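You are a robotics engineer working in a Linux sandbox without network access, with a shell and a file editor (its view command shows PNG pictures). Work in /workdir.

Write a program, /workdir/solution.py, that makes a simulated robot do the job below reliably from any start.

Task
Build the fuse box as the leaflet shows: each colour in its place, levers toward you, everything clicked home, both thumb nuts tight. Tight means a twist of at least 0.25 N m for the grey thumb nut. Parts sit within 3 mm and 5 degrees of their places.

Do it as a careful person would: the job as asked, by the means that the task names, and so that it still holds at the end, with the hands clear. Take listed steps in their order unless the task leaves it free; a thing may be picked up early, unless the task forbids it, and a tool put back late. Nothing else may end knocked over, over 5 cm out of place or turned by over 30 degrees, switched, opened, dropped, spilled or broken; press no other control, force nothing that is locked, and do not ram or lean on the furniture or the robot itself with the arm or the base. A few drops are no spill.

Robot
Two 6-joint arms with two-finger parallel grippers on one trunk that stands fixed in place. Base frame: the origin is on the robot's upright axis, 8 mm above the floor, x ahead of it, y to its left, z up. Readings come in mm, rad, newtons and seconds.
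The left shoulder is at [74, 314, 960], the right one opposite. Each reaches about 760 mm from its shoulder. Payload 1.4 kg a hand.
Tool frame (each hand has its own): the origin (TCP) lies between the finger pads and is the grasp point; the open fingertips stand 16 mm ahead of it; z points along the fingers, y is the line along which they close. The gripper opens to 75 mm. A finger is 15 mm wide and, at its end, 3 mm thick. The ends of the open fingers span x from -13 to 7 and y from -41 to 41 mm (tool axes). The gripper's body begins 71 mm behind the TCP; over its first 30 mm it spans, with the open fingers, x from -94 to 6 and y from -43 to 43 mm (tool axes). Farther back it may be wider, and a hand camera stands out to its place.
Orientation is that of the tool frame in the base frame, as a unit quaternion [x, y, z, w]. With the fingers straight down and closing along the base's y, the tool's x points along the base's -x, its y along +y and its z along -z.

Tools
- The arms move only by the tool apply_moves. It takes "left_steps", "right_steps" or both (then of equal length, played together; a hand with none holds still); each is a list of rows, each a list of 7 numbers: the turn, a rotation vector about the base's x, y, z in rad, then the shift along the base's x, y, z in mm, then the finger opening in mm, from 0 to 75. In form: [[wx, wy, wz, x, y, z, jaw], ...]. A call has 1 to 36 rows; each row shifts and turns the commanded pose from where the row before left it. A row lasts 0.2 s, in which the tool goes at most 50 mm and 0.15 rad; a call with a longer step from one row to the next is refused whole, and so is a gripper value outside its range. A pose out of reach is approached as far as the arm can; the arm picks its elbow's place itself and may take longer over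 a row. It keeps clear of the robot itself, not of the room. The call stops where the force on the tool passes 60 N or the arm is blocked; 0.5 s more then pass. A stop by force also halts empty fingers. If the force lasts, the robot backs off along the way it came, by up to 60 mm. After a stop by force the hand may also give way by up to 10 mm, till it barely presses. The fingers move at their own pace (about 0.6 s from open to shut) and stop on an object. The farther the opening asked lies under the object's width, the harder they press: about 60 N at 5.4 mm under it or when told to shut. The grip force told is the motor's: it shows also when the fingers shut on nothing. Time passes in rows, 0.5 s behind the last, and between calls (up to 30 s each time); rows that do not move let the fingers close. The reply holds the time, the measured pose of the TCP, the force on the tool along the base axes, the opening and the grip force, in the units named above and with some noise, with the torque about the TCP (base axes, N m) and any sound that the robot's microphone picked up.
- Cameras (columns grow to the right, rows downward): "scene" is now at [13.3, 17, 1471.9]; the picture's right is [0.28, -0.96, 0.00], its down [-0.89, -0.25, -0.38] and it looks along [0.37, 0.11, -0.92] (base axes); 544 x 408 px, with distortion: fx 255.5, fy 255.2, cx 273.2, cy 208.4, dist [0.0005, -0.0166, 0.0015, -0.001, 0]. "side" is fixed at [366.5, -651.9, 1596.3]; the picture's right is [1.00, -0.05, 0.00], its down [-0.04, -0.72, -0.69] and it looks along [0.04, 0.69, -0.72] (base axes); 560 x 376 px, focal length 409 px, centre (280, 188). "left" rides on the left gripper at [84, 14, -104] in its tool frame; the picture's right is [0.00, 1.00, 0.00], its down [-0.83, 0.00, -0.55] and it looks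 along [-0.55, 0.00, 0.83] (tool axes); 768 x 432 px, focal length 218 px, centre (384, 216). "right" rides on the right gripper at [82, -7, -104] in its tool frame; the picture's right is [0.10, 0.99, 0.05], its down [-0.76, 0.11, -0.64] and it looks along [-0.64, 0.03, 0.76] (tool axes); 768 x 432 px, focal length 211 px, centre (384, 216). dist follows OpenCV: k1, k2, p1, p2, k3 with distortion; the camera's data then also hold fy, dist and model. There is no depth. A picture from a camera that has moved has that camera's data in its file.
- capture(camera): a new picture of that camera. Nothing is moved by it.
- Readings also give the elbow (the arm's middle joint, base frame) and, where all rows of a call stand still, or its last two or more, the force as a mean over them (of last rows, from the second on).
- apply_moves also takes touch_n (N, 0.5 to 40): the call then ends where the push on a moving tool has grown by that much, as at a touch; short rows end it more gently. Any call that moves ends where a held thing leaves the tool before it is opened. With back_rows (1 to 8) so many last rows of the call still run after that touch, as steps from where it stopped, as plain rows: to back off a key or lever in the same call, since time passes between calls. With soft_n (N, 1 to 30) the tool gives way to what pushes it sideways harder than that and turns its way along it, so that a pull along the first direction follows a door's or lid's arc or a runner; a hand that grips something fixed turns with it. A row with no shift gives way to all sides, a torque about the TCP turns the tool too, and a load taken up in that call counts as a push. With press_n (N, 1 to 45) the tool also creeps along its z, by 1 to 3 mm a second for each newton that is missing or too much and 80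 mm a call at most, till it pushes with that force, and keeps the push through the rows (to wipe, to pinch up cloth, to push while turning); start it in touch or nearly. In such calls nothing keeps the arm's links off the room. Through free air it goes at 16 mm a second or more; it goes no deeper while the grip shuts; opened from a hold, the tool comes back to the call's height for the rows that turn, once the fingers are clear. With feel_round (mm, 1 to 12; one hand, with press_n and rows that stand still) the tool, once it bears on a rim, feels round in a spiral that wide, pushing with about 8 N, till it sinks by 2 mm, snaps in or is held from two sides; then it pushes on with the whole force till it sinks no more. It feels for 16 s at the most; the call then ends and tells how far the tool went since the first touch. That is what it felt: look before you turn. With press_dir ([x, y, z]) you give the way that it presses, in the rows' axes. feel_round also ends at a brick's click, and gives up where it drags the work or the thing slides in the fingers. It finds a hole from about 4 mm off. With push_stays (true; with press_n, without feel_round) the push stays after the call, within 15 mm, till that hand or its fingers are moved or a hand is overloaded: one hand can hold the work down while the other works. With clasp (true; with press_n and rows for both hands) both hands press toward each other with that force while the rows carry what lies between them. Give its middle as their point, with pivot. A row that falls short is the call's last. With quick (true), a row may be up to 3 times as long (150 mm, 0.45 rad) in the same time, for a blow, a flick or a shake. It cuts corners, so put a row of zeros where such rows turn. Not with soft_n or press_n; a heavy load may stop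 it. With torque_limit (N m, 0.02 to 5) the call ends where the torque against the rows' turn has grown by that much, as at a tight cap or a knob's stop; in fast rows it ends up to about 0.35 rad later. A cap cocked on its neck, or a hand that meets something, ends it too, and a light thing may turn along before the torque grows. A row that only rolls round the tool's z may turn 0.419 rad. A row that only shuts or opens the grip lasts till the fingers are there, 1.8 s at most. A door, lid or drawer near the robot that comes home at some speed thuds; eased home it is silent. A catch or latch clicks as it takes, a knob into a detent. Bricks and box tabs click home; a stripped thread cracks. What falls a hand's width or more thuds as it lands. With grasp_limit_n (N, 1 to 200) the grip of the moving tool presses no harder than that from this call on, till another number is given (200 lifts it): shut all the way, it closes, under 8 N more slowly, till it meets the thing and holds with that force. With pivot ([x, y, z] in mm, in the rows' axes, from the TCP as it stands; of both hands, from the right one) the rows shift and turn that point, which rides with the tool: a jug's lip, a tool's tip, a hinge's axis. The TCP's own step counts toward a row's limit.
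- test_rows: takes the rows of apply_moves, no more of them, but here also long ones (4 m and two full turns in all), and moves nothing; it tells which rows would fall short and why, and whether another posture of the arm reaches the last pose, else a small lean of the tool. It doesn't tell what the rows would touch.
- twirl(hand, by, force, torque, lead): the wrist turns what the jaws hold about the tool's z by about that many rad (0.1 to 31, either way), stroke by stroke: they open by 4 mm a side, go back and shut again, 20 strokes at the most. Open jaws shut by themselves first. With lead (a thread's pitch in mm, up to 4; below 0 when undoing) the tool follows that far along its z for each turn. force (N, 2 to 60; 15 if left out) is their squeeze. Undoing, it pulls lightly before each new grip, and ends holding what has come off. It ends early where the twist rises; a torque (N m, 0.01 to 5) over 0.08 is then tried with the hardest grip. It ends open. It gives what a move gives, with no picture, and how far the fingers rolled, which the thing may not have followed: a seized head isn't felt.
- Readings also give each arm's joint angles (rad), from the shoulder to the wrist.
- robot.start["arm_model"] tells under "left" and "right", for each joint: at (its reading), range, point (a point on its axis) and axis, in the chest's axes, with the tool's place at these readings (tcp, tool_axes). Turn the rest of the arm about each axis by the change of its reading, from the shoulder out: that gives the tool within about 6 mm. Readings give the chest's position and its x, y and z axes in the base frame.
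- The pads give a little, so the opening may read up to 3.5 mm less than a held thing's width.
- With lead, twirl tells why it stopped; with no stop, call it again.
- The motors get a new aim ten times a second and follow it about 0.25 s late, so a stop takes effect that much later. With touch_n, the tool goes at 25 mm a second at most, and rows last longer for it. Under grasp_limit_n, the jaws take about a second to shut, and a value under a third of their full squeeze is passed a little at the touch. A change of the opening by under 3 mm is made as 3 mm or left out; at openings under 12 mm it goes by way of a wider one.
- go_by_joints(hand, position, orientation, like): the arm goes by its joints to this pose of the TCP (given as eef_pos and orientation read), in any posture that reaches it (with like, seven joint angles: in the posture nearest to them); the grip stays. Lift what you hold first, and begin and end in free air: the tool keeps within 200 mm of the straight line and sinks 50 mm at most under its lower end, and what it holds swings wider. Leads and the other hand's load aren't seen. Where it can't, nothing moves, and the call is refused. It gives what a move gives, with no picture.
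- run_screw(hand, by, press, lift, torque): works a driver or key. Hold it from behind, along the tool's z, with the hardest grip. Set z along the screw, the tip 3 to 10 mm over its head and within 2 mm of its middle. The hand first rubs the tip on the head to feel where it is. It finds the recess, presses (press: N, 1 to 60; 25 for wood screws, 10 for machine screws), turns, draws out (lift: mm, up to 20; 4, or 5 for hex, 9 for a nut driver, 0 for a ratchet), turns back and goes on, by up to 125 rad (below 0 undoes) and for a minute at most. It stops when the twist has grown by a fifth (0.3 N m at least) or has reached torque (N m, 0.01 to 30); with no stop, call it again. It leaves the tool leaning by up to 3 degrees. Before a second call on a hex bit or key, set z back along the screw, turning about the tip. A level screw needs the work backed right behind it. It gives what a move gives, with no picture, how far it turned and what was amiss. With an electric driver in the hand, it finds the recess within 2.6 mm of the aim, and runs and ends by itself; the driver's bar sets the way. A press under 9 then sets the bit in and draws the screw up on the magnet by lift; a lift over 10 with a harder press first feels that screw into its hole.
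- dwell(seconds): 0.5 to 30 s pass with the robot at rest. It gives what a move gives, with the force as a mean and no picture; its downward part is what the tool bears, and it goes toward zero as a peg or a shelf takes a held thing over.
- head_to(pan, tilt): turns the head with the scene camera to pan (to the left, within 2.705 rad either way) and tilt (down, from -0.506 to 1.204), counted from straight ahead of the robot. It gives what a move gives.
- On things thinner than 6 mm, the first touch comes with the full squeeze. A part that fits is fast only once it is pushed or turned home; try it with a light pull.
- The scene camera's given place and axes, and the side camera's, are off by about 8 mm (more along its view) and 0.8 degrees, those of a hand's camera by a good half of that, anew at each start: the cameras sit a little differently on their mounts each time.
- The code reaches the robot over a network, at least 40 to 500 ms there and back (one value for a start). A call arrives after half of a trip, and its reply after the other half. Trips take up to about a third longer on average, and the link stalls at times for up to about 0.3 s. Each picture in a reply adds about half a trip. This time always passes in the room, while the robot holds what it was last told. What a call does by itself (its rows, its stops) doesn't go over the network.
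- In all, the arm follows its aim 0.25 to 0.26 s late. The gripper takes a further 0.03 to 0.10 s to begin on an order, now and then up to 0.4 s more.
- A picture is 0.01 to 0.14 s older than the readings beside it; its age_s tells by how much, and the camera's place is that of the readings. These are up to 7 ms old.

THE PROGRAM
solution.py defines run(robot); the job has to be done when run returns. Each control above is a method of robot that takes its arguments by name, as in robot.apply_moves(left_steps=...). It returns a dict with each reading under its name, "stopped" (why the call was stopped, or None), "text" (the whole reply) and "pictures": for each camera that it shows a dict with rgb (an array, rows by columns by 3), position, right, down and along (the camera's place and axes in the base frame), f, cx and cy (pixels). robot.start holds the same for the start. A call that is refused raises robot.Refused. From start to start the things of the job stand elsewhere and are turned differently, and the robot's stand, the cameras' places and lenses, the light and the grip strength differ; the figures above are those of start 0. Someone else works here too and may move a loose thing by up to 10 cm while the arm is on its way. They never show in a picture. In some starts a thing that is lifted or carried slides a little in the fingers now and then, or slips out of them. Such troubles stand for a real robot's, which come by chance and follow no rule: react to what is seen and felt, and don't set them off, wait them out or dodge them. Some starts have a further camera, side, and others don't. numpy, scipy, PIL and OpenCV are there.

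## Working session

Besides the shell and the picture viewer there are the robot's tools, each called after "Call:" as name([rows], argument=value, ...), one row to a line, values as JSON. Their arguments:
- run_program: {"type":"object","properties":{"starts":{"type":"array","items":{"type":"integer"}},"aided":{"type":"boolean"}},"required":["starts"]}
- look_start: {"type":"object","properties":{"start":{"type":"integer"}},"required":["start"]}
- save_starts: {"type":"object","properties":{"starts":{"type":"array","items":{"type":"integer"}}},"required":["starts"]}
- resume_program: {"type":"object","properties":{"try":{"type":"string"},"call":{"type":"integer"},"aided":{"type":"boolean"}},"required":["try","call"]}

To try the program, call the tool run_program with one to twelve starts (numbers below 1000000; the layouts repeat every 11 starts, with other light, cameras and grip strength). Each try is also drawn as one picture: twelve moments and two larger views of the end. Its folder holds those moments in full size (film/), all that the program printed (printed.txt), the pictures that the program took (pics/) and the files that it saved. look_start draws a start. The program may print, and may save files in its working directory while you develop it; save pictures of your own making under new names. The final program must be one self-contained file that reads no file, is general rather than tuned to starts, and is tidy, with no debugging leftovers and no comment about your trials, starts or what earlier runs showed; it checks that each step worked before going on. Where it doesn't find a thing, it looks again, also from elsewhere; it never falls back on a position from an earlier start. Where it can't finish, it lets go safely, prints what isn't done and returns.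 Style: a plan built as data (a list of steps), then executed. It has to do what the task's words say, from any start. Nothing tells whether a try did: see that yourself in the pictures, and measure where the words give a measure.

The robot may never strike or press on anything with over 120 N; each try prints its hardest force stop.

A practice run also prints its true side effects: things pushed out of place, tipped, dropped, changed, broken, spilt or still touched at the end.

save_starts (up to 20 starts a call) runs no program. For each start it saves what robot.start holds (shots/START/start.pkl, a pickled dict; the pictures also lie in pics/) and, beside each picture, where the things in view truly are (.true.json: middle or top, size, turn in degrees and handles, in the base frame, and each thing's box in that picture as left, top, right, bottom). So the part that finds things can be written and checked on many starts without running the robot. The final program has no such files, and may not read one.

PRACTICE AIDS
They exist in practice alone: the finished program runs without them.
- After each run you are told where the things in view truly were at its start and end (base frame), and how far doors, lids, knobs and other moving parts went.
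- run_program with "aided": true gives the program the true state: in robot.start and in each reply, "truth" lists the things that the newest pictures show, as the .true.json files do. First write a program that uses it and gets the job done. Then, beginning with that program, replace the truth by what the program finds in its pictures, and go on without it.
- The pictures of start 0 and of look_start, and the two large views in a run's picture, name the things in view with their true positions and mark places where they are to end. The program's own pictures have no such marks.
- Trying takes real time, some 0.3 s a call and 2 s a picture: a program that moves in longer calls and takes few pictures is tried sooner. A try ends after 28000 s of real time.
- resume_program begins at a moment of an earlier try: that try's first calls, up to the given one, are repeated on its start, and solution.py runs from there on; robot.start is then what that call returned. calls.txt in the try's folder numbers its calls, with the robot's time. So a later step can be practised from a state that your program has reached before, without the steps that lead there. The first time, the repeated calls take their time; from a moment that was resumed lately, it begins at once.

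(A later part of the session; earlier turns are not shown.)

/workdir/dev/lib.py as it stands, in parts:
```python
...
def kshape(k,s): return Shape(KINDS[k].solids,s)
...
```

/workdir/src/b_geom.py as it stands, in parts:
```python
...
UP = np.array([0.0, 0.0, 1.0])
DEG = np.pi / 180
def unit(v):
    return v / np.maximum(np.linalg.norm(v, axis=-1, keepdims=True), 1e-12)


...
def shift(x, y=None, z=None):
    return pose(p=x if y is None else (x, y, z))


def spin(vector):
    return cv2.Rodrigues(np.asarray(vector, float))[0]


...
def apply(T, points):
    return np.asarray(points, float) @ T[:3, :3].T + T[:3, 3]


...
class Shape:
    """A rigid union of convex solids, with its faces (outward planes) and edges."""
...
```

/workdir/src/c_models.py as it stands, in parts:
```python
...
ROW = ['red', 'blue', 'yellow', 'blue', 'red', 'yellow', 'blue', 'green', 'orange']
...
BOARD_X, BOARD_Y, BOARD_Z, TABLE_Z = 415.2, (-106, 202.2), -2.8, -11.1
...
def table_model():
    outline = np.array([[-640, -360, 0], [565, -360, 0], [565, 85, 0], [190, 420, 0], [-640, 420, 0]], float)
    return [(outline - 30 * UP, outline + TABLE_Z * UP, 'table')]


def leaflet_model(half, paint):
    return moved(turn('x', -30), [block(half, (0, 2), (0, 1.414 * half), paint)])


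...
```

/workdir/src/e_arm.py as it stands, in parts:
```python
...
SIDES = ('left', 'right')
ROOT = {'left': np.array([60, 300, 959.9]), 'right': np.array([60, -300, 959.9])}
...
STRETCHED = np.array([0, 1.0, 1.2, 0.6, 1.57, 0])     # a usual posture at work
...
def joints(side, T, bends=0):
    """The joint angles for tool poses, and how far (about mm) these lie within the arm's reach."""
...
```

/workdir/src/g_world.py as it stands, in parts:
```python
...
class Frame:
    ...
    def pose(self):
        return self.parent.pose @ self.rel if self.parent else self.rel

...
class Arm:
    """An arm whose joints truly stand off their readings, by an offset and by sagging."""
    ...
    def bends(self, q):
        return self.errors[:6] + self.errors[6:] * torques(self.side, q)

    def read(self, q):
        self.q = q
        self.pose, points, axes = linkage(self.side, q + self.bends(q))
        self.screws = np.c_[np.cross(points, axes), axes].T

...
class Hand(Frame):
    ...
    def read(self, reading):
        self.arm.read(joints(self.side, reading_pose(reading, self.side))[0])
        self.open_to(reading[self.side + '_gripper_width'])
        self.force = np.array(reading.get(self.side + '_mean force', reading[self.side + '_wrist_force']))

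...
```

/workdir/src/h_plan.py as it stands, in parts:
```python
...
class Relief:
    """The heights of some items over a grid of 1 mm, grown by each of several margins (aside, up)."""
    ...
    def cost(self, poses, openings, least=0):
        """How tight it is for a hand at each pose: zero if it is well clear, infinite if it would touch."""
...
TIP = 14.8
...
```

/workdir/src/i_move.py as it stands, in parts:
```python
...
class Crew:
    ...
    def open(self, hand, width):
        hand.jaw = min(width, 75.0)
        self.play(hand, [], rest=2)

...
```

```bash
cd /workdir && for f in build tail trace rec ckpt ed lib mock runmock; do echo "#### $f"; cat dev/$f.py; done; cat exp/e1.py; cat q; ls runs | tail -20
```

```text
#### build
"""build.py [final] | [exp file] [run start call]"""
import sys, glob, base64
src = ''.join(open(f).read() for f in sorted(glob.glob('/workdir/src/*.py'), key=lambda f: f.replace('_', ' ')))
a = sys.argv[1:]
if a != ['final']:
    for n in ('rec', 'trace', 'ckpt', 'tail'): src += open(f'/workdir/dev/{n}.py').read()
    src += '\n' + open(f'/workdir/exp/{a[0]}.py').read()
    resume = None
    if len(a) > 1:
        f = glob.glob(f'/workdir/runs/{int(a[1]):03d}_start{a[2]}*/ck{int(a[3]):04d}_*.bin')[0]; print(f)
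        resume = (int(a[3]), base64.b64encode(open(f, 'rb').read()))
    src += f'\nRESUME = {resume!r}\n'
compile(src, 'solution.py', 'exec'); open('/workdir/solution.py', 'w').write(src); print(len(src))
#### tail

def _hooks():
    look = Crew.look
    def look2(self, hand, *a, **k):
        v = look(self, hand, *a, **k); W = self.world
        self.robot.note(cam=v.pose, gain=hand.gain, palette=hand.palette, scale=W.scale, leaflet=W.leaflet_rel,
                        things=[(t.kind, t.pose, t.shown, t.support, getattr(t.parent, 'side', None)) for t in W.known()],
                        hands={h.side: (h.pose, h.width) for h in self.hands})
        return v
    Crew.look = look2
    def wrap(name):
        f = getattr(Fitter, name)
        def g(self, *a, **k):
            open(f'ck{self.robot.n - 1:04d}_{name}.bin', 'wb').write(dump_state(self))
            return f(self, *a, **k)
        setattr(Fitter, name, g)
    for n in CHECKPOINTS:
        if hasattr(Fitter, n): wrap(n)
CHECKPOINTS = ('pick', 'lay', 'hand_over', 'fit', 'tighten', 'push_home', 'drag')
_hooks()
_run = run
def run(robot):
    R = Rec(robot); t = _time.process_time()
    try:
        if RESUME:
            R.n = RESUME[0] + 1; F = load_state(base64.b64decode(RESUME[1]), R)
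        else:
            F = Fitter(R); F.survey(); open(f'ck{R.n - 1:04d}_survey.bin', 'wb').write(dump_state(F))
            print('missing', [p.kind for p in F.world.parts if p.rel is None], f'scale {F.world.scale:.3f}')
        experiment(F)
    except BaseException:
        print(traceback.format_exc()[-700:])
    print(f'calls {R.n} cpu {_time.process_time() - t:.0f}'); R.flush()
#### trace

import time as _time
def _kit(W,T): return inv(W.base.pose)@T
def _fmt(T): return f"{T[:3,3].round(1).tolist()} {np.degrees(rotvec(T)).round(1).tolist()}"
def _trace():
    def wrap(name):
        f=getattr(Fitter,name)
        def g(self,part,leg,*a):
            W=self.world; s=f"[{getattr(self.robot,'n',0)}] {part.kind} {name} c{leg.cost:.1f}"
            if leg.hand:
                G=grasps_of(part.kind,W.scale).poses[leg.grasp]; s+=f" {leg.hand.side} at{(G@[*PAD_MIDDLE,1])[:3].round().astype(int).tolist()} y{'xyz'[abs(G[:3,1]).argmax()]} z{G[:3,2].round(1).tolist()} sl{leg.slant:.0f} lean{np.degrees(np.arccos(-(leg.pose@G)[2,2])):.0f}"
            if name=='lay': s+=f" {leg.pose[:2,3].round().tolist()}"
            print(s,flush=True); r=f(self,part,leg,*a)
            if name=='fit' and part.rel is not None:
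                D=min((inv(self.seat(a[0]))@part.pose@t for t in KINDS[part.kind].twins),key=lambda D:apart(D,np.eye(4))[1]); print('   off',_fmt(D),f'sup {part.support:.2f} base',_fmt(W.base.rel),flush=True)
            return r
        setattr(Fitter,name,g)
    for n in ('pick','lay','hand_over','fit'): wrap(n)
_trace()
#### rec

import pickle, time
class Rec:
    """dev only: records calls and replies in small files"""
    def __init__(s, robot):
        s._r = robot; s.start = robot.start; s.Refused = robot.Refused; s.log = []; s.n = 0; s.part = 0; s.size = 0; s.tag = ''
        s._add('start', {}, robot.start)
    def _add(s, name, kw, r):
        d = {k: v for k, v in r.items() if k != 'pictures'}; d['pictures'] = {}
        for c, p in (r.get('pictures') or {}).items():
            q = dict(p); q['rgb'] = cv2.imencode('.jpg', np.asarray(p['rgb'])[:, :, ::-1], [cv2.IMWRITE_JPEG_QUALITY, 96, cv2.IMWRITE_JPEG_SAMPLING_FACTOR, cv2.IMWRITE_JPEG_SAMPLING_FACTOR_444])[1]
            d['pictures'][c] = q; s.size += q['rgb'].size
        s.log.append(dict(n=s.n, name=name, kw=kw, r=d, tag=s.tag)); s.n += 1; s.size += 3000
    def note(s, **kw):
        s.log[-1].update(kw)
    def flush(s):
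        pickle.dump(s.log, open(f'log{s.part:02d}.pkl', 'wb')); s.part += 1; s.log = []; s.size = 0
    def __getattr__(s, name):
        def call(**kw):
            if s.size > 12e6: s.flush()
            r = getattr(s._r, name)(**kw); s._add(name, kw, r); return r
        return call
#### ckpt

import pickle, io, zlib, base64, traceback
class _P(pickle.Pickler):
    def persistent_id(s, o):
        if isinstance(o, type) and globals().get(o.__name__) is o and o is not Rotation: return o.__name__
        if type(o).__name__ in ('Rec', 'Mock'): return 'ROBOT'
def dump_state(F):
    b = io.BytesIO(); _P(b).dump(F); return zlib.compress(b.getvalue(), 1)
def load_state(data, robot=None):
    class U(pickle.Unpickler):
        def persistent_load(s, i): return robot if i == 'ROBOT' else globals()[i]
    F = U(io.BytesIO(zlib.decompress(data))).load()
    for t in F.world.things: t.shape = Shape(KINDS[t.kind].solids, F.world.scale)
    return F
#### ed
import re
def sub(f,a,b,n=1):
    p=f'/workdir/src/{f}.py' if '/' not in f else f; s=open(p).read(); assert s.count(a)>=1,(f,a); assert n!=1 or s.count(a)==1,(f,a,s.count(a)); open(p,'w').write(s.replace(a,b))
def fn(f,name,new):
    """replaces a def (method or function) by name; new='' deletes it"""
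    p=f'/workdir/src/{f}.py' if '/' not in f else f; L=open(p).read().split('\n')
    i=[k for k,l in enumerate(L) if re.match(r'\s*(def|class) '+name+r'\b',l)]; assert len(i)==1,(name,i); i=i[0]
    ind=len(L[i])-len(L[i].lstrip()); j=i+1
    while j<len(L) and (not L[j].strip() or len(L[j])-len(L[j].lstrip())>ind): j+=1
    if new:
        while not L[j-1].strip(): j-=1
    open(p,'w').write('\n'.join(L[:i]+(new.strip('\n').split('\n') if new else [])+L[j:]))
#### lib
import sys,time,os; sys.path.insert(0,'/workdir/dev')
from base import *
for f in sorted(glob.glob('/workdir/src/*.py'),key=lambda f:f.replace('_',' ')): exec(compile(open(f).read(),f,'exec'))
toolpose=reading_pose
def rundir(run,start=None): return glob.glob(f'/workdir/runs/{run:03d}_start'+('*' if start is None else str(start)))[0]
def overlay(v,E,s=2,win=None,Ms=None):
    o=cv2.resize(v.rgb.astype(np.uint8),None,fx=s,fy=s,interpolation=cv2.INTER_CUBIC)
    for j,e in enumerate(E):
        off=e.places-(e.pixels*e.normal).sum(1)[:,None]; g=(e.trust*np.exp(-.5*off**2)).max(1) if len(off) else []
        for p,q in zip(e.pixels,g): cv2.circle(o,(int((p[0]*s-.5)*16),int((p[1]*s-.5)*16)),16 if s>=2 else 8,(0,255,0) if q>.25 else (255,0,0),-1,cv2.LINE_AA,4)
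    if win: o=o[int(win[1]*s):int(win[3]*s),int(win[0]*s):int(win[2]*s)]
    return o
def loadlog(run,start=None):
    L=[]
    for f in sorted(glob.glob(rundir(run,start)+'/log[0-9]*.pkl')): L+=pickle.load(open(f,'rb'))
    return L
def decode(p): return dict(p,rgb=cv2.imdecode(p['rgb'],1)[:,:,::-1].copy())
def logviews(run,st,flipped=False):
    out=[]; last=None
    for e in loadlog(run,st):
        if 'left_eef_pos' in e['r']: last=e['r']
        if e['name']=='capture':
            for c,p in e['r']['pictures'].items():
                p=decode(p); v=View(flip(p) if flipped and c in SIDES else p); v.cam=c; v.last=last; v.e=e; v.pic=p
                if c in SIDES: v.tool=toolpose(last,c); v.w=last[c+'_gripper_width']
                out.append(v)
    return out
def load9(st):
    """views of run 9 in the board's frame"""
    C=pickle.load(open(f'/workdir/dev/c9_{st}.pkl','rb')); V=logviews(9,st)[1:]; K=inv(C['board'])
    for v,P,T in zip(V,C['poses'],C['tools']):
        v.pose=K@P; v.own=[(Shape(fingers_model(v.w,range(3))),K@T),(Shape(palm_model(v.w)),K@T)]
    sh={k:Shape(KINDS[k].solids,C['scale']) for k in KINDS}
    return V,sh,[(sh['board'],np.eye(4)),(sh['base'],K@C['base']),(Shape(table_model()),np.eye(4))],C
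exec(open('/workdir/dev/ckpt.py').read())
def fmt(T): return f"{T[:3,3].round(1).tolist()} {np.degrees(rotvec(T)).round(1).tolist()}"
def ck(run,st,n): return load_state(open(glob.glob(rundir(run,st)+f'/ck{n:04d}_*')[0],'rb').read())
def extra_text(r):
    return ' | '.join(l for l in r['text'].split('\n') if l and l!='taken' and not l.startswith(('left','right','clock','chest','head pan','stops so far')))
def calls(L,a,b,name=None):
    for e in L:
        if not a<=e['n']<=b: continue
        r=e['r']; kw=e['kw']
        if e['name']=='capture':
            s=''
            if name: s=' '.join(f"{t['centre']} y{t['yaw']:.0f} t{t['tilt']} {t['foot_top_z']}" for t in r.get('truth',[]) if name in t['name']).replace('.0','')
            if 'things' in e:
                B=inv(e['things'][1][1]); s+=''.join(f" | {k} {fmt(B@T)} {n} {u:.2f}" for k,T,n,u,h in e['things'] if h)+f" base {e['things'][1][3]:.2f}"
            print(e['n'],'cap',kw['camera'][0],s); continue
        h=kw.get('hand') or ('left' if 'left_steps' in kw else 'right'); rows=np.array(kw.get(h+'_steps',[[0]*7]),float)
        print(e['n'],h[0],len(rows),rows[:,3:6].sum(0).round(1).tolist(),{k:v for k,v in kw.items() if 'steps' not in k and k!='press_dir'} or '','->',np.array(r[h+'_eef_pos']).tolist(),'F',np.round(r.get(h+'_mean force',r[h+'_wrist_force'])).astype(int).tolist(),'w',r[h+'_gripper_width'],extra_text(r)[:170])
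def eview(e):
    c=e['kw']['camera']; v=View(decode(e['r']['pictures'][c]))
    if 'cam' in e: v.pose=e['cam']; v.develop(e['gain'],e['palette'])
    return v
@cache
def kshape(k,s): return Shape(KINDS[k].solids,s)
def eitems(e):
    B=e['things'][0][1]
    return [(kshape(k,e['scale']),T) for k,T,*_ in e['things']]+[(Shape(fingers_model(w,range(3))+palm_model(w)),T) for T,w in e['hands'].values()]+[(Shape(table_model()),B),(Shape(leaflet_model(208,'white')),B@e['leaflet'])]
def show(L,ns,name='a',win=(234,20,534,220),s=2,mode='side',cols=None):
    ims=[]; D={e['n']:e for e in L}
    for n in ns:
        e=D[n]; v=eview(e); x0,y0,x1,y1=win or (0,0,*v.size)
        up=lambda a:np.ascontiguousarray(cv2.resize(np.clip(a,0,255).astype(np.uint8),None,fx=s,fy=s,interpolation=cv2.INTER_CUBIC)[::-1,::-1])
        im=up(v.rgb[y0:y1,x0:x1]); more=[]
        if 'things' in e and mode!='raw':
            d=Drawing(v,eitems(e),(np.array([x0,y0]),np.array([x1,y1])),fine=max(int(s),1))
            if mode=='side': more=[up(d.rgb)]
            else:
                f=d.face[::-1,::-1]; m=(f!=np.roll(f,1,0))|(f!=np.roll(f,1,1)); m&=(np.add.outer(np.arange(len(m)),np.arange(m.shape[1]))%3==0); im[m]=(255,0,255)
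        cv2.putText(im,str(n),(3,14),0,.5,(255,0,0),1); ims+=[im]+more
    sheet(ims,cols or 2,name)
def moves(L,name,tol=1.6):
    last=[]
    for e in L:
        if e['name']!='capture': continue
        for t in e['r'].get('truth',[]):
            if name in t['name'] and not any(np.abs(np.array(t['centre'])-c).max()<tol for c in last):
                last.append(t['centre']); print(e['n'],t['centre'],t['yaw'],t['tilt'],t['foot_top_z'])
def sounds(L): print([(e['n'],extra_text(e['r'])[:60]) for e in L if extra_text(e['r'])])
#### mock
class Mock:
    class Refused(Exception): pass
    def __init__(s,st,layout):
        s.start=dict(shot(st)); s.rng=np.random.default_rng(st); s.calls=0; s.pics=0; s.clock=0
        s.aim={h:reading_pose(s.start,h) for h in SIDES}; s.at=dict(s.aim); s.w={h:75. for h in SIDES}; s.held={h:None for h in SIDES}
        s.mount={h:inv(s.aim[h])@View(s.start['pictures'][h]).told for h in SIDES}
        s.scale,s.B=layout['scale'],layout['board']; s.sh={k:Shape(KINDS[k].solids,s.scale) for k in KINDS}
        s.things=[[k,T.copy()] for k,T in layout['parts']]
        s.fixed=[(s.sh['board'],s.B),(s.sh['base'],s.B),(Shape(table_model()),s.B),(Shape(leaflet_model(208,'white')),s.B@layout.get('leaflet',shift(-45,240,TABLE_Z)))]
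    def true(s,h):
        a=Arm(None,h); a.read(joints(h,s.at[h])[0]); return a.pose
    def reply(s,text=''):
        r=dict(stopped=None,text=text,clock=s.clock,pictures={})
        for h in SIDES:
            r.update({h+'_eef_pos':s.at[h][:3,3].round(1),h+'_orientation':Rotation.from_matrix(s.at[h][:3,:3]).as_quat().round(3),h+'_gripper_width':s.w[h],h+'_wrist_force':np.zeros(3),h+'_mean force':np.zeros(3),h+'_ft_torque':np.zeros(3),h+'_grasp_force':0})
        return r
    def head_to(s,**k): return s.reply()
    def apply_moves(s,left_steps=None,right_steps=None,**kw):
        s.calls+=1; text=''
        for h,rows in zip(SIDES,(left_steps,right_steps)):
            if not rows: continue
            assert len(rows)<=36; s.clock+=.2*len(rows)+.7; moved=False
            for r in rows:
                r=np.array(r); assert np.linalg.norm(r[:3])<=.15 and np.linalg.norm(r[3:6])<=50 and 0<=r[6]<=75,r
                s.aim[h]=nudge(s.aim[h],np.roll(r[:6],3)); moved|=abs(r[:6]).max()>1e-6
                if joints(h,s.aim[h])[1]<-1: text='out of reach'
            if moved: s.at[h]=nudge(s.aim[h],s.rng.normal(size=6)*spread(.4,.12))
            jaw=rows[-1][6]; T=s.true(h)
            if s.held[h]:
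                s.held[h][0][1]=T@s.held[h][1]
                if jaw>s.w[h]: s.held[h]=None; s.w[h]=jaw
            else:
                if jaw<s.w[h]:
                    g=np.mgrid[-6:7:1.5,-s.w[h]/2:s.w[h]/2:.2,2:15:.7].reshape(3,-1).T
                    for t in s.things:
                        if np.linalg.norm(t[1][:3,3]-T[:3,3])>160: continue
                        m=s.sh[t[0]].depth(apply(inv(t[1])@T,g))>0
                        if m.any():
                            rel=inv(T)@t[1]; k=abs(rel[1,:3]).argmax(); c=g[m].mean(0)
                            if t[0]!='nut': rel=shift(c)@pose(Rotation.align_vectors([[0,1,0]],[rel[:3,k]*np.sign(rel[1,k])])[0].as_matrix())@shift(-c)@rel
                            y=g[s.sh[t[0]].depth(apply(inv(rel),g))>0,1]; rel=shift(0,-(y.max()+y.min())/2,0)@rel
                            s.held[h]=(t,rel); t[1]=T@rel; jaw=np.ptp(y); break
                s.w[h]=jaw
            if kw.get('press_n',0)>=15: text='sound: a click'
        return s.reply(text)
    def capture(s,camera):
        s.pics+=1; p=dict(s.start['pictures'][camera]); p['dist']=None; v=View(p)
        if camera in SIDES:
            P=s.at[camera]@s.mount[camera]; p.update(position=P[:3,3],right=P[:3,0],down=P[:3,1],along=P[:3,2]); v.pose=s.true(camera)@s.mount[camera]
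        items=s.fixed+[(s.sh[k],T) for k,T in s.things]+[(Shape(fingers_model(s.w[h],range(3))+palm_model(s.w[h])),s.true(h)) for h in SIDES]
        p['rgb']=np.clip(Drawing(v,items).rgb,0,255).astype(np.uint8)
        return dict(stopped=None,text='',pictures={camera:p})
#### runmock
exec(open('/workdir/dev/lib.py').read()); exec(open('/workdir/dev/mock.py').read()); exec(open('/workdir/dev/trace.py').read())
for st in map(int,sys.argv[1:]):
    if os.path.exists(f'/workdir/dev/lay{st}.pkl'): L=pickle.load(open(f'/workdir/dev/lay{st}.pkl','rb'))
    else:
        C=pickle.load(open(f'/workdir/dev/c9_{st}.pkl','rb')); L=dict(scale=C['scale'],board=C['board'],parts=[(k,C['board']@T) for k,T in pickle.load(open(f'/workdir/dev/f9_{st}.pkl','rb'))])
    M=Mock(st,L); t=time.time(); run(M); print('start',st,'calls',M.calls,'pics',M.pics,'clock',M.clock,'time',time.time()-t)
def experiment(F):
    for step in PLAN[:3]+PLAN[4:7]+PLAN[15:]:
        s=F.snaps; print(step.kind, F.bring(step), F.snaps-s)
        if any(F.world.held_by(h) for h in F.hands): break
#!/bin/bash
OMP_NUM_THREADS=1 python3 /workdir/dev/q.py "$1"
008_start3
008_start4
008_start6
008_start7
009_start0
009_start1
009_start10
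009_start2
009_start3
009_start4
009_start5
009_start6
009_start7
009_start8
009_start9
010_start4
011_start4
011_start9
012_start4
012_start7
```

View /workdir/start0/pics/000_scene.png

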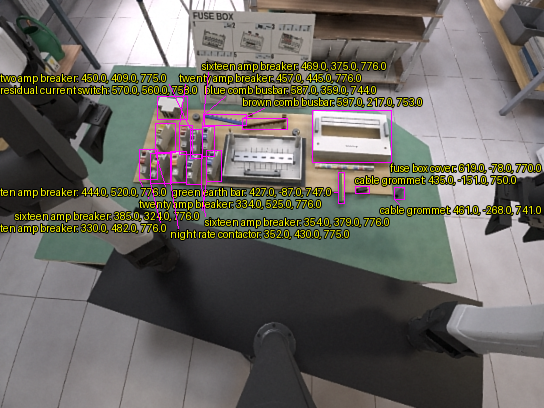

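```bash
cd /workdir && ls runs/011_start4 | head -80 | tr '\n' ' '; echo; cat runs/011_start4/printed.txt | cut -c1-200 | head -80; cat dev/base.py | head -60
```

```text
calls.txt ck0041_pick.bin ck0041_survey.bin ck0060_lay.bin ck0067_pick.bin ck0081_fit.bin ck0097_push_home.bin ck0127_pick.bin ck0145_lay.bin ck0152_pick.bin ck0163_lay.bin ck0170_pick.bin ck0181_lay.bin ck0188_pick.bin ck0198_lay.bin ck0224_pick.bin ck0237_fit.bin ck0257_pick.bin ck0269_fit.bin ck0288_pick.bin ck0300_lay.bin ck0307_pick.bin ck0319_fit.bin ck0349_pick.bin ck0363_lay.bin ck0370_pick.bin ck0382_fit.bin ck0421_pick.bin ck0435_hand_over.bin ck0458_fit.bin ck0479_push_home.bin ck0495_push_home.bin ck0509_pick.bin ck0524_fit.bin ck0563_push_home.bin film film.png log00.pkl log01.pkl pics printed.txt solution.py 
missing ['earth bar'] scale 0.984
[42] grommet pick c6.3 left at[0, 0, 18] yx z[0.0, -0.5, -0.9] sl0 lean30
[61] grommet lay c15.0 [330.0, 0.0]
[68] grommet pick c6.2 left at[0, 0, 18] yx z[0.0, -0.5, -0.9] sl0 lean29
[82] grommet fit c0.9
   off [-0.1, -0.3, 9.7] [0.6, 0.2, -0.2] sup 0.13 base [-0.1, 0.2, 0.1] [-0.1, -0.0, -0.0]
grommet True 0
[128] grommet pick c6.4 right at[0, 0, 18] yx z[0.0, 0.5, -0.9] sl0 lean29
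[146] grommet lay c13.2 [350.0, -220.0]
[153] grommet pick c6.5 right at[0, 0, 18] yx z[0.0, 0.5, -0.9] sl0 lean28
[164] grommet lay c13.2 [350.0, -220.0]
[171] grommet pick c6.5 right at[0, 0, 18] yx z[0.0, -0.5, -0.9] sl0 lean29
[182] grommet lay c13.3 [350.0, -220.0]
[189] grommet pick c6.6 right at[0, 0, 18] yx z[0.0, -0.5, -0.9] sl0 lean29
[199] grommet lay c13.3 [350.0, -220.0]
grommet False 0
[225] earth bar pick c1.7 right at[0, 0, 9] yy z[0.3, 0.0, -1.0] sl0 lean16
[238] earth bar fit c0.4
   off [-1.1, -0.3, 1.4] [0.0, -0.3, 0.1] sup 0.30 base [0.5, 0.2, 0.1] [-0.1, 0.0, 0.0]
earth bar True 1
[258] red pick c1.7 left at[0, 0, 52] yy z[0.3, 0.0, -1.0] sl0 lean15
[270] red fit c0.6
   off [-0.1, -0.1, -0.4] [0.1, 0.3, -0.0] sup 0.42 base [0.5, 0.2, 0.1] [-0.2, -0.0, 0.0]
red True 1
[289] blue pick c10.4 left at[0, 0, 52] yy z[-0.3, 0.0, -1.0] sl0 lean15
[301] blue lay c9.3 [310.0, 0.0]
[308] blue pick c3.2 right at[6, 0, 52] yy z[-0.3, 0.0, -1.0] sl0 lean15
[320] blue fit c1.6
   off [-1.6, 0.5, 0.5] [0.1, 1.4, -0.3] sup 0.55 base [-7.3, 0.5, 0.2] [-0.2, 0.0, 0.2]
blue True 1
[350] yellow pick c10.2 left at[0, 0, 52] yy z[-0.3, 0.0, -1.0] sl0 lean15
[364] yellow lay c9.1 [310.0, 0.0]
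[371] yellow pick c2.7 right at[6, 0, 52] yy z[-0.3, 0.0, -1.0] sl0 lean15
[383] yellow fit c1.2
   off [-3.4, 0.7, 0.5] [0.4, 2.2, 0.2] sup 0.45 base [-8.4, 0.4, 0.3] [-0.2, 0.0, 0.1]
yellow True 1
[422] cover pick c24.0 right at[113, 4, 53] yx z[0.0, -0.7, -0.7] sl0 lean45
[436] cover hand_over c19.0 left at[-113, -12, 51] yx z[0.0, 0.3, -1.0] sl0 lean44
[459] cover fit c0.3
   off [-0.1, 0.7, 0.6] [-1.1, -0.2, -0.2] sup 0.39 base [-9.7, 0.6, 0.3] [-0.2, 0.0, 0.5]
cover True 0
[510] strip pick c4.7 right at[0, 0, 13] yy z[-0.3, 0.0, -1.0] sl0 lean15
[525] strip fit c0.9
   off [-1.1, 1.0, 1.6] [-0.1, -0.9, -0.8] sup 0.55 base [-13.6, 1.3, 0.3] [-0.2, 0.0, 0.0]
strip True 1
nut False 0
nut False 0
calls 579 cpu 92
import numpy as np, pickle, cv2, json, glob
from scipy.spatial.transform import Rotation as Rot
np.set_printoptions(precision=3,suppress=True,linewidth=160)
def shot(s): return pickle.load(open(f'/workdir/shots/{s}/start.pkl','rb'))
def truth(s):
    seen={}
    for f in glob.glob(f'/workdir/shots/{s}/pics/*.true.json'):
        for t in json.load(open(f))['things']: seen[(t['name'],tuple(t['centre']))]=t
    return [seen[k] for k in sorted(seen)]
def ray(p,uv):
    K=np.array([[p['f'],0,p['cx']],[0,p.get('fy',p['f']),p['cy']],[0,0,1.]])
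    n=cv2.undistortPoints(np.array([[uv]],float),K,np.array(p.get('dist',np.zeros(5)),float))[0,0]
    d=n[0]*p['right']+n[1]*p['down']+p['along']; return d/np.linalg.norm(d)
def tri(obs):
    A=np.zeros((3,3));b=np.zeros(3)
    for p,uv in obs:
        d=ray(p,uv);M=np.eye(3)-np.outer(d,d);A+=M;b+=M@p['position']
    return np.linalg.solve(A,b)
def onz(p,uv,z):
    d=ray(p,uv); return p['position']+d*(z-p['position'][2])/d[2]
def loadpics(run):
    return [list(r['pictures'].values())[0] for r in pickle.load(open(glob.glob(f'/workdir/runs/{run:03d}_*')[0]+'/log.pkl','rb')) if r['pictures']]
def sheet(ims,cols,name,scale=1):
    h=max(i.shape[0] for i in ims);w=max(i.shape[1] for i in ims)
    rows=(len(ims)+cols-1)//cols; out=np.zeros((rows*h,cols*w,3),np.uint8)
    for k,i in enumerate(ims):
        if i.ndim==2: i=np.dstack([i]*3)
        out[k//cols*h:k//cols*h+i.shape[0],k%cols*w:k%cols*w+i.shape[1]]=i
    if scale!=1: out=cv2.resize(out,None,fx=scale,fy=scale,interpolation=cv2.INTER_CUBIC if scale>1 else cv2.INTER_AREA)
    cv2.imwrite(f'/workdir/v/{name}.png',out[:,:,::-1])
def zoom(img,x0,y0,x1,y1,s,grid=20,gain=1,gamma=1):
    o=cv2.resize(np.ascontiguousarray(img[y0:y1,x0:x1]),None,fx=s,fy=s,interpolation=cv2.INTER_CUBIC)
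    o=np.clip(255*(o/255.*gain)**gamma,0,255).astype(np.uint8)
    if grid:
        for x in range((x0//grid+1)*grid,x1,grid):
            X=int((x-x0+.5)*s); cv2.line(o,(X,0),(X,8),(255,0,0),1); cv2.putText(o,str(x),(X-12,20),0,.4,(255,0,0),1)
            for y in range((y0//grid+1)*grid,y1,grid): cv2.circle(o,(X,int((y-y0+.5)*s)),1,(255,0,0),-1)
        for y in range((y0//grid+1)*grid,y1,grid):
            Y=int((y-y0+.5)*s); cv2.line(o,(0,Y),(8,Y),(255,0,0),1); cv2.putText(o,str(y),(10,Y+4),0,.4,(255,0,0),1)
    return o
def flip(p):
    q=dict(p); q['rgb']=np.ascontiguousarray(p['rgb'][::-1,::-1]); q['right']=-p['right']; q['down']=-p['down']; return q
def plot(series,title='',w=320,h=260,ylim=None):
    im=np.full((h,w,3),255,np.uint8); X=np.concatenate([s[0] for s in series]); Y=np.concatenate([s[1] for s in series])
    x0,x1=X.min(),X.max()+1e-9; y0,y1=ylim or (Y.min(),Y.max()+1e-9)
    f=lambda x,y:(int(10+(x-x0)/(x1-x0)*(w-20)),int(h-15-(y-y0)/(y1-y0)*(h-30)))
    cv2.line(im,f(x0,0),f(x1,0),(200,200,200)); cv2.line(im,f(0,y0),f(0,y1),(200,200,200))
    for k,(x,y) in enumerate(series):
        c=tuple(int(a) for a in cv2.cvtColor(np.uint8([[[k*47%180,255,200]]]),cv2.COLOR_HSV2RGB)[0,0])
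        for a,b in zip(x,y): cv2.circle(im,f(a,b),2,c,-1)
    cv2.putText(im,f'{title} x {x0:.2f}..{x1:.2f} y {y0:.1f}..{y1:.1f}',(3,11),0,.4,(0,0,0)); cv2.rectangle(im,(0,0),(w-1,h-1),(0,0,0)); return im
```

```bash
cd /workdir && ls dev/*.pkl | tr '\n' ' '; ./q "
for st in range(11):
    T=truth(st)
    print('==',st)
    for t in T:
        if any(k in t['name'] for k in ('busbar','residual','nut','base','contactor')):
            c=np.array(t['centre']); print('  ',t['name'][:22].ljust(22),c.astype(int).tolist(),'yaw',round(t['yaw']),'tilt',t['tilt'],t['foot_top_z'],'rL',round(np.hypot(c[0]-60,c[1]-300)),'rR',round(np.hypot(c[0]-60,c[1]+300)))
"
```

```text
dev/c9_0.pkl dev/c9_1.pkl dev/c9_10.pkl dev/c9_2.pkl dev/c9_3.pkl dev/c9_4.pkl dev/c9_5.pkl dev/c9_6.pkl dev/c9_7.pkl dev/c9_8.pkl dev/c9_9.pkl dev/cal.pkl dev/cal2.pkl dev/col1.pkl dev/col10.pkl dev/col3.pkl dev/col4.pkl dev/col6.pkl dev/col7.pkl dev/f9_0.pkl dev/f9_1.pkl dev/f9_10.pkl dev/f9_2.pkl dev/f9_3.pkl dev/f9_4.pkl dev/f9_5.pkl dev/f9_6.pkl dev/f9_7.pkl dev/f9_8.pkl dev/f9_9.pkl dev/found1.pkl dev/found10.pkl dev/found3.pkl dev/found4.pkl dev/found6.pkl dev/found7.pkl dev/params.pkl dev/rf11_4.pkl dev/rf11_9.pkl dev/rf12_4.pkl dev/rf12_7.pkl dev/st1.pkl dev/st10.pkl dev/st3.pkl dev/st4.pkl dev/st6.pkl dev/st7.pkl == 0
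   blue comb busbar       [587, 359, 744] yaw 92 tilt 90 [741.0, 747.0] rL 530 rR 844
   brown comb busbar      [597, 217, 753] yaw 118 tilt 4 [741.0, 766.0] rL 543 rR 745
   night rate contactor   [352, 430, 775] yaw 106 tilt 0 [741.0, 808.0] rL 320 rR 786
   residual current switc [570, 560, 758] yaw 60 tilt 90 [741.0, 775.0] rL 572 rR 1000
== 1
   blue comb busbar       [648, 246, 757] yaw 104 tilt 3 [746.0, 767.0] rL 590 rR 802
   brown comb busbar      [645, 428, 736] yaw 101 tilt 90 [733.0, 739.0] rL 599 rR 934
   night rate contactor   [280, 528, 749] yaw -170 tilt 97 [730.0, 768.0] rL 317 rR 857
   residual current switc [491, 668, 760] yaw 128 tilt 90 [742.0, 777.0] rL 567 rR 1060
== 2
   blue comb busbar       [534, 405, 749] yaw 107 tilt 90 [746.0, 752.0] rL 485 rR 850
   brown comb busbar      [594, 171, 761] yaw -77 tilt 0 [751.0, 770.0] rL 549 rR 712
   night rate contactor   [335, 405, 780] yaw 102 tilt 0 [746.0, 814.0] rL 294 rR 757
   residual current switc [506, 566, 764] yaw 114 tilt 90 [746.0, 781.0] rL 519 rR 974
== 3
   blue comb busbar       [657, -143, 746] yaw 80 tilt 90 [743.0, 749.0] rL 743 rR 617
   brown comb busbar      [634, -120, 757] yaw -100 tilt 0 [747.0, 766.0] rL 711 rR 602
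   night rate contactor   [616, 221, 775] yaw 98 tilt 0 [743.0, 808.0] rL 562 rR 762
   residual current switc [740, 267, 760] yaw 111 tilt 90 [743.0, 776.0] rL 681 rR 885
== 4
   blue comb busbar       [693, 48, 767] yaw -82 tilt 0 [758.0, 777.0] rL 681 rR 722
   brown comb busbar      [644, 41, 767] yaw -82 tilt 0 [758.0, 777.0] rL 639 rR 676
   night rate contactor   [534, 417, 762] yaw 150 tilt 90 [754.0, 770.0] rL 488 rR 860
   residual current switc [647, 361, 770] yaw 117 tilt 90 [754.0, 787.0] rL 590 rR 884
== 5
   blue comb busbar       [691, -146, 739] yaw -100 tilt 90 [737.0, 742.0] rL 773 rR 650
   brown comb busbar      [631, -94, 748] yaw 80 tilt 90 [745.0, 751.0] rL 694 rR 607
   night rate contactor   [548, 78, 777] yaw 72 tilt 0 [745.0, 809.0] rL 536 rR 617
   residual current switc [650, 247, 761] yaw 60 tilt 90 [745.0, 778.0] rL 592 rR 805
== 6
   blue comb busbar       [682, 110, 756] yaw -79 tilt 0 [746.0, 766.0] rL 650 rR 745
   brown comb busbar      [641, 88, 754] yaw 93 tilt 4 [741.0, 767.0] rL 618 rR 699
   night rate contactor   [345, 373, 750] yaw -173 tilt 90 [741.0, 759.0] rL 294 rR 731
   residual current switc [601, 426, 759] yaw -17 tilt 90 [741.0, 777.0] rL 555 rR 905
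== 7
   blue comb busbar       [698, -106, 739] yaw 92 tilt 90 [736.0, 742.0] rL 756 rR 667
   brown comb busbar      [599, 19, 758] yaw -88 tilt 0 [749.0, 768.0] rL 608 rR 626
   night rate contactor   [527, 329, 777] yaw -72 tilt 0 [745.0, 809.0] rL 468 rR 783
   residual current switc [609, 402, 761] yaw 106 tilt 90 [745.0, 778.0] rL 558 rR 891
== 8
   blue comb busbar       [644, 245, 768] yaw -84 tilt 0 [758.0, 777.0] rL 587 rR 799
   brown comb busbar      [595, 280, 763] yaw -97 tilt 0 [753.0, 773.0] rL 535 rR 789
   night rate contactor   [499, 556, 787] yaw -89 tilt 0 [753.0, 821.0] rL 508 rR 962
   residual current switc [462, 648, 771] yaw 119 tilt 90 [753.0, 788.0] rL 532 rR 1030
== 9
   blue comb busbar       [690, 208, 735] yaw -81 tilt 90 [732.0, 738.0] rL 637 rR 809
   brown comb busbar      [634, 210, 744] yaw -74 tilt 90 [741.0, 746.0] rL 581 rR 768
   night rate contactor   [463, 537, 773] yaw 104 tilt 0 [741.0, 806.0] rL 468 rR 929
   residual current switc [567, 587, 757] yaw 179 tilt 90 [741.0, 774.0] rL 583 rR 1022
== 10
   blue comb busbar       [686, 35, 761] yaw -87 tilt 0 [752.0, 771.0] rL 680 rR 710
   brown comb busbar      [634, 53, 757] yaw 78 tilt 7 [747.0, 767.0] rL 625 rR 674
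   night rate contactor   [446, 204, 781] yaw -57 tilt 0 [747.0, 816.0] rL 398 rR 635
   residual current switc [634, 414, 765] yaw -96 tilt 90 [747.0, 782.0] rL 585 rR 916
```

```bash
cd /workdir && ls shots | tr '\n' ' '; ./q "
import os
for st in sorted(map(int,os.listdir('/workdir/shots'))):
    if st<11: continue
    A=truth(st);B=truth(st%11)
    d=[]
    for t in A:
        c=[np.linalg.norm(np.array(t['centre'])[:2]-u['centre'][:2])+abs(t['tilt']-u['tilt']) for u in B if u['name']==t['name']]
        d.append(round(min(c)) if c else -1)
    print(st,d)
print(sorted(set(t['name'] for t in truth(0))))
"
```

```text
0 1 10 1001 11 12 14 16 19 2 22 23 25 27 3 30 33 34 4 44 5 5000 6 7 77777 8 9 11 [0, 0, 0, 0, 0, 0, 0, 0, 0, 0, 0, 0, 0, 0, 0, 0]
12 [0, 0, 0, 0, 0, 0, 0, 0, 0, 0, 0, 0, 0, 0, 0, 0]
14 [0, 0, 0, 0, 0, 0, 0, 0, 0, 0, 0, 0, 0, 0, 0, 0]
16 [103, 0, 0, 0, 0, 0, 0, 1, 0, 0, 0, 0, 0, 1, 0, 1]
19 [0, 0, 0, 0, 0, 0, 0, 0, 0, 0, 0, 0, 0, 0, 0, 0]
22 [1, 0, 0, 0, 1, 0, 0, 0, 0, 0, 0, 0, 0, 1, 0, 1]
23 [0, 5, 0, 0, 0, 0, 0, 0, 0, 0, 0, 0, 0, 0, 0, 0]
25 [0, 0, 0, 0, 0, 0, 0, 0, 0, 0, 0, 0, 0, 0, 0, 0]
27 [3, 2, 0, 2, 0, 0, 0, 0, 0, 0, 0, 0, 0, 0, 0, 0]
30 [0, 0, 0, 0, 0, 0, 0, 0, 0, 0, 0, 0, 0, 0, 0, 0]
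33 [1, 0, 0, 0, 0, 0, 0, 0, 0, 0, 0, 0, 0, 0, 0, 0]
34 [0, 3, 0, 0, 0, 0, 0, 0, 0, 0, 0, 0, 0, 0, 0, 0]
44 [1, 0, 0, 0, 0, 0, 0, 0, 0, 0, 0, 0, 0, 0, 0, 0]
1001 [1, 0, 0, 0, 0, 0, 0, 0, 0, 0, 0, 0, 0, 0, 0, 0]
5000 [0, 1, 0, 0, 0, 0, 0, 0, 0, 0, 0, 0, 0, 0, 0, 0]
77777 [2, 0, 0, 0, 0, 0, 0, 0, 0, 0, 0, 0, 0, 0, 0, 0]
['blue comb busbar', 'brown comb busbar', 'cable grommet', 'fuse box cover', 'green earth bar', 'night rate contactor', 'residual current switch', 'sixteen amp breaker', 'ten amp breaker', 'twenty amp breaker', 'two amp breaker']
```

```bash
cd /workdir && mkdir -p bak && cp -r src bak/src_02 && cat > dev/far.py <<'EOF'
exec(open('/workdir/dev/lib.py').read())
class H:
    def __init__(s,side): s.side=side; s.arm=Arm(None,side)
    def reach(s,T): return joints(s.side,T,s.arm.bends(STRETCHED))
for st in map(int,sys.argv[1:]):
    C=pickle.load(open(f'/workdir/dev/c9_{st}.pkl','rb')); P=pickle.load(open(f'/workdir/dev/f9_{st}.pkl','rb')); B=C['board']; s=C['scale']
    for name in ('blue busbar','brown busbar'):
        K=[T for k,T in P if k==name]
        if not K: print(st,name,'missing'); continue
        K=K[0]; T=B@K; n=unit(np.cross(UP,T[:3,0])); n*=np.sign(n[0])
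        print(st,name,'kit',K[:3,3].round().tolist(),'yaw',round(np.degrees(np.arctan(K[1,0]/K[0,0]))),'teeth',(-K[:3,2]).round(1).tolist(),'line',[round((T[:3,3]-ROOT[h])@n) for h in SIDES],'foot',[round((ROOT[h]-T[:3,3])@np.cross(UP,n)) for h in SIDES])
        if abs(K[2,2])>.7: continue
        items=[(kshape(k,s),B@U) for k,U in P if k!=name and k not in ROW]+[(kshape('board',s),B),(kshape('base',s),C['base']),(Shape(table_model()),B),(Shape(leaflet_model(208,'white')),B@shift(-45,238,TABLE_Z))]
        rel=Relief(items,B); g=(apply(T,kshape(name,s).corners))[:,2].min(); g=B[2,3]+(TABLE_Z if K[1,3]>205 else BOARD_Z*s)
        a=np.cross(UP,n); out=[]
        for slant in (0,5,10,15):
          best=None
          for skew in sorted(range(-90,91,5),key=abs):
            poses=[];info=[]
            for sign in (-1,1):
              for pitch in range(-75,76,5):
                y=n*sign; z=-UP; R=np.c_[np.cross(y,z),y,z]; R=spin(n*pitch*DEG)@R; R=spin(-a*slant*DEG)@R; R=spin(UP*skew*DEG)@R
                for x in np.arange(-70,71,17.5):
                    tips=np.array([[u,v,TIP] for u in (-5.9,5.8) for v in (-13,13)])@R.T
                    c=np.array([[-5.9,0,TIP],[5.8,0,TIP]])@R.T; c=c[c[:,2].argmin()]
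                    p=T[:3,3]+x*a-c; p[2]=g+.7-tips[:,2].min(); poses.append(pose(R,p)); info.append((sign,pitch,x))
            poses=np.array(poses)
            for h in SIDES:
                q,m=H(h).reach(poses); ok=np.flatnonzero((m>10)&(np.sin(q[:,4])>.3))
                if len(ok):
                    ok=ok[np.isfinite(rel.cost(poses[ok],20))]
                    if len(ok):
                        i=ok[m[ok].argmax()]; best=(slant,skew,h,info[i][1],float(info[i][2]),round(m[i]),len(ok))
            if best: break
          out.append(best)
        print('    ',out)
EOF
OMP_NUM_THREADS=1 python3 dev/far.py 0 1 2 3 4 5 6 7 8 9 10
```

```text
0 blue busbar kit [-163.0, 165.0, 0.0] yaw -11 teeth [0.2, 1.0, 0.0] line [544, 561] foot [-58, -658]
     [(0, -10, 'left', 30, 52.5, 20, 9), (5, 0, 'left', 35, 52.5, 15, 81), (10, 0, 'left', 35, 52.5, 37, 178), (15, 0, 'left', 25, 0.0, 58, 186)]
0 brown busbar kit [-6.0, 142.0, 3.0] yaw 15 teeth [-0.0, 0.1, -1.0] line [455, 729] foot [329, -205]
1 blue busbar kit [18.0, 193.0, 10.0] yaw 4 teeth [-0.0, -0.0, -1.0] line [559, 710] foot [199, -381]
1 brown busbar kit [-161.0, 222.0, -9.0] yaw 3 teeth [-0.0, 1.0, 0.0] line [602, 736] foot [6, -578]
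     [(0, 35, 'left', -40, -70.0, 11, 2), (5, 25, 'left', -40, -70.0, 11, 1), (10, 15, 'left', -40, -70.0, 10, 1), (15, 10, 'left', -40, -70.0, 20, 15)]
2 blue busbar kit [-241.0, 132.0, -0.0] yaw 4 teeth [-0.1, 1.0, 0.0] line [476, 650] foot [33, -541]
     [(0, 0, 'left', -40, -70.0, 61, 239), (5, 0, 'left', -35, -70.0, 83, 241), (10, 0, 'left', -20, -70.0, 99, 226), (15, 0, 'left', -10, -70.0, 111, 223)]
2 brown busbar kit [0.0, 137.0, 9.0] yaw 0 teeth [0.0, -0.0, -1.0] line [482, 620] foot [245, -340]
3 blue busbar missing
3 brown busbar missing
4 blue busbar kit [-1.0, 182.0, 9.0] yaw 0 teeth [-0.0, -0.0, -1.0] line [601, 664] foot [337, -260]
4 brown busbar kit [-1.0, 132.0, 9.0] yaw 0 teeth [-0.0, -0.0, -1.0] line [551, 614] foot [336, -261]
5 blue busbar kit [-17.0, 226.0, -10.0] yaw 0 teeth [-0.0, 1.0, 0.1] line [695, 614] foot [333, -261]
     [None, None, (10, -50, 'right', 40, -35.0, 14, 1), (15, -40, 'right', 40, -17.5, 15, 1)]
5 brown busbar kit [-57.0, 158.0, -1.0] yaw 0 teeth [-0.0, 1.0, 0.1] line [627, 546] foot [292, -302]
     [(0, -20, 'right', 40, -17.5, 12, 1), (5, -5, 'right', 35, -52.5, 19, 6), (10, 0, 'right', 30, -52.5, 21, 14), (15, 0, 'right', 30, -52.5, 34, 44)]
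6 blue busbar kit [1.0, 190.0, 8.0] yaw 0 teeth [0.0, -0.0, -1.0] line [567, 680] foot [303, -286]
6 brown busbar kit [15.0, 146.0, 5.0] yaw -8 teeth [0.0, 0.0, -1.0] line [562, 592] foot [242, -357]
7 blue busbar kit [130.0, 221.0, -8.0] yaw 1 teeth [0.0, -1.0, 0.0] line [612, 658] foot [434, -164]
     [None, None, None, None]
7 brown busbar kit [1.0, 128.0, 8.0] yaw 0 teeth [0.0, 0.0, -1.0] line [527, 561] foot [294, -305]
8 blue busbar kit [1.0, 188.0, 8.0] yaw 0 teeth [0.0, -0.0, -1.0] line [570, 651] foot [120, -475]
8 brown busbar kit [-40.0, 142.0, 4.0] yaw -14 teeth [-0.0, 0.0, -1.0] line [528, 465] foot [-48, -644]
9 blue busbar kit [95.0, 205.0, -8.0] yaw -1 teeth [-0.0, -1.0, -0.0] line [598, 711] foot [252, -337]
     [None, None, None, None]
9 brown busbar kit [49.0, 157.0, -0.0] yaw 5 teeth [-0.1, 1.0, 0.0] line [525, 697] foot [262, -313]
     [(0, 0, 'left', -45, 70.0, 15, 7), (5, 0, 'left', -40, 70.0, 32, 44), (10, 0, 'left', -40, 70.0, 53, 88), (15, 0, 'left', -40, 70.0, 73, 108)]
10 blue busbar kit [0.0, 189.0, 9.0] yaw 0 teeth [-0.0, -0.0, -1.0] line [603, 638] foot [303, -296]
10 brown busbar kit [-21.0, 138.0, 3.0] yaw -16 teeth [0.0, 0.1, -1.0] line [609, 476] foot [118, -467]
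```

```bash
cd /workdir && ./q "
ims=[]
for st,name in ((1,'brown busbar'),(5,'blue busbar'),(7,'blue busbar'),(9,'blue busbar')):
    V,sh,items,C=load9(st); K=[T for k,T in pickle.load(open(f'/workdir/dev/f9_{st}.pkl','rb')) if k==name][0]
    v=min((v for v in V if v.shows(K[:3,3])),key=lambda v:np.linalg.norm(v.pose[:3,3]-K[:3,3]))
    X,Y=np.meshgrid(np.arange(-130,130,.45)+K[0,3],np.arange(300,110,-.45))
    im=sample(v.rgb,v.project(np.dstack([X,Y,0*X-6]))).clip(0,255).astype(np.uint8); cv2.putText(im,f'{st} s{C[\"scale\"]:.3f}',(4,16),0,.6,(255,0,0),2); ims.append(im)
sheet(ims,2,'a')
"
```

```text
(no output)
```

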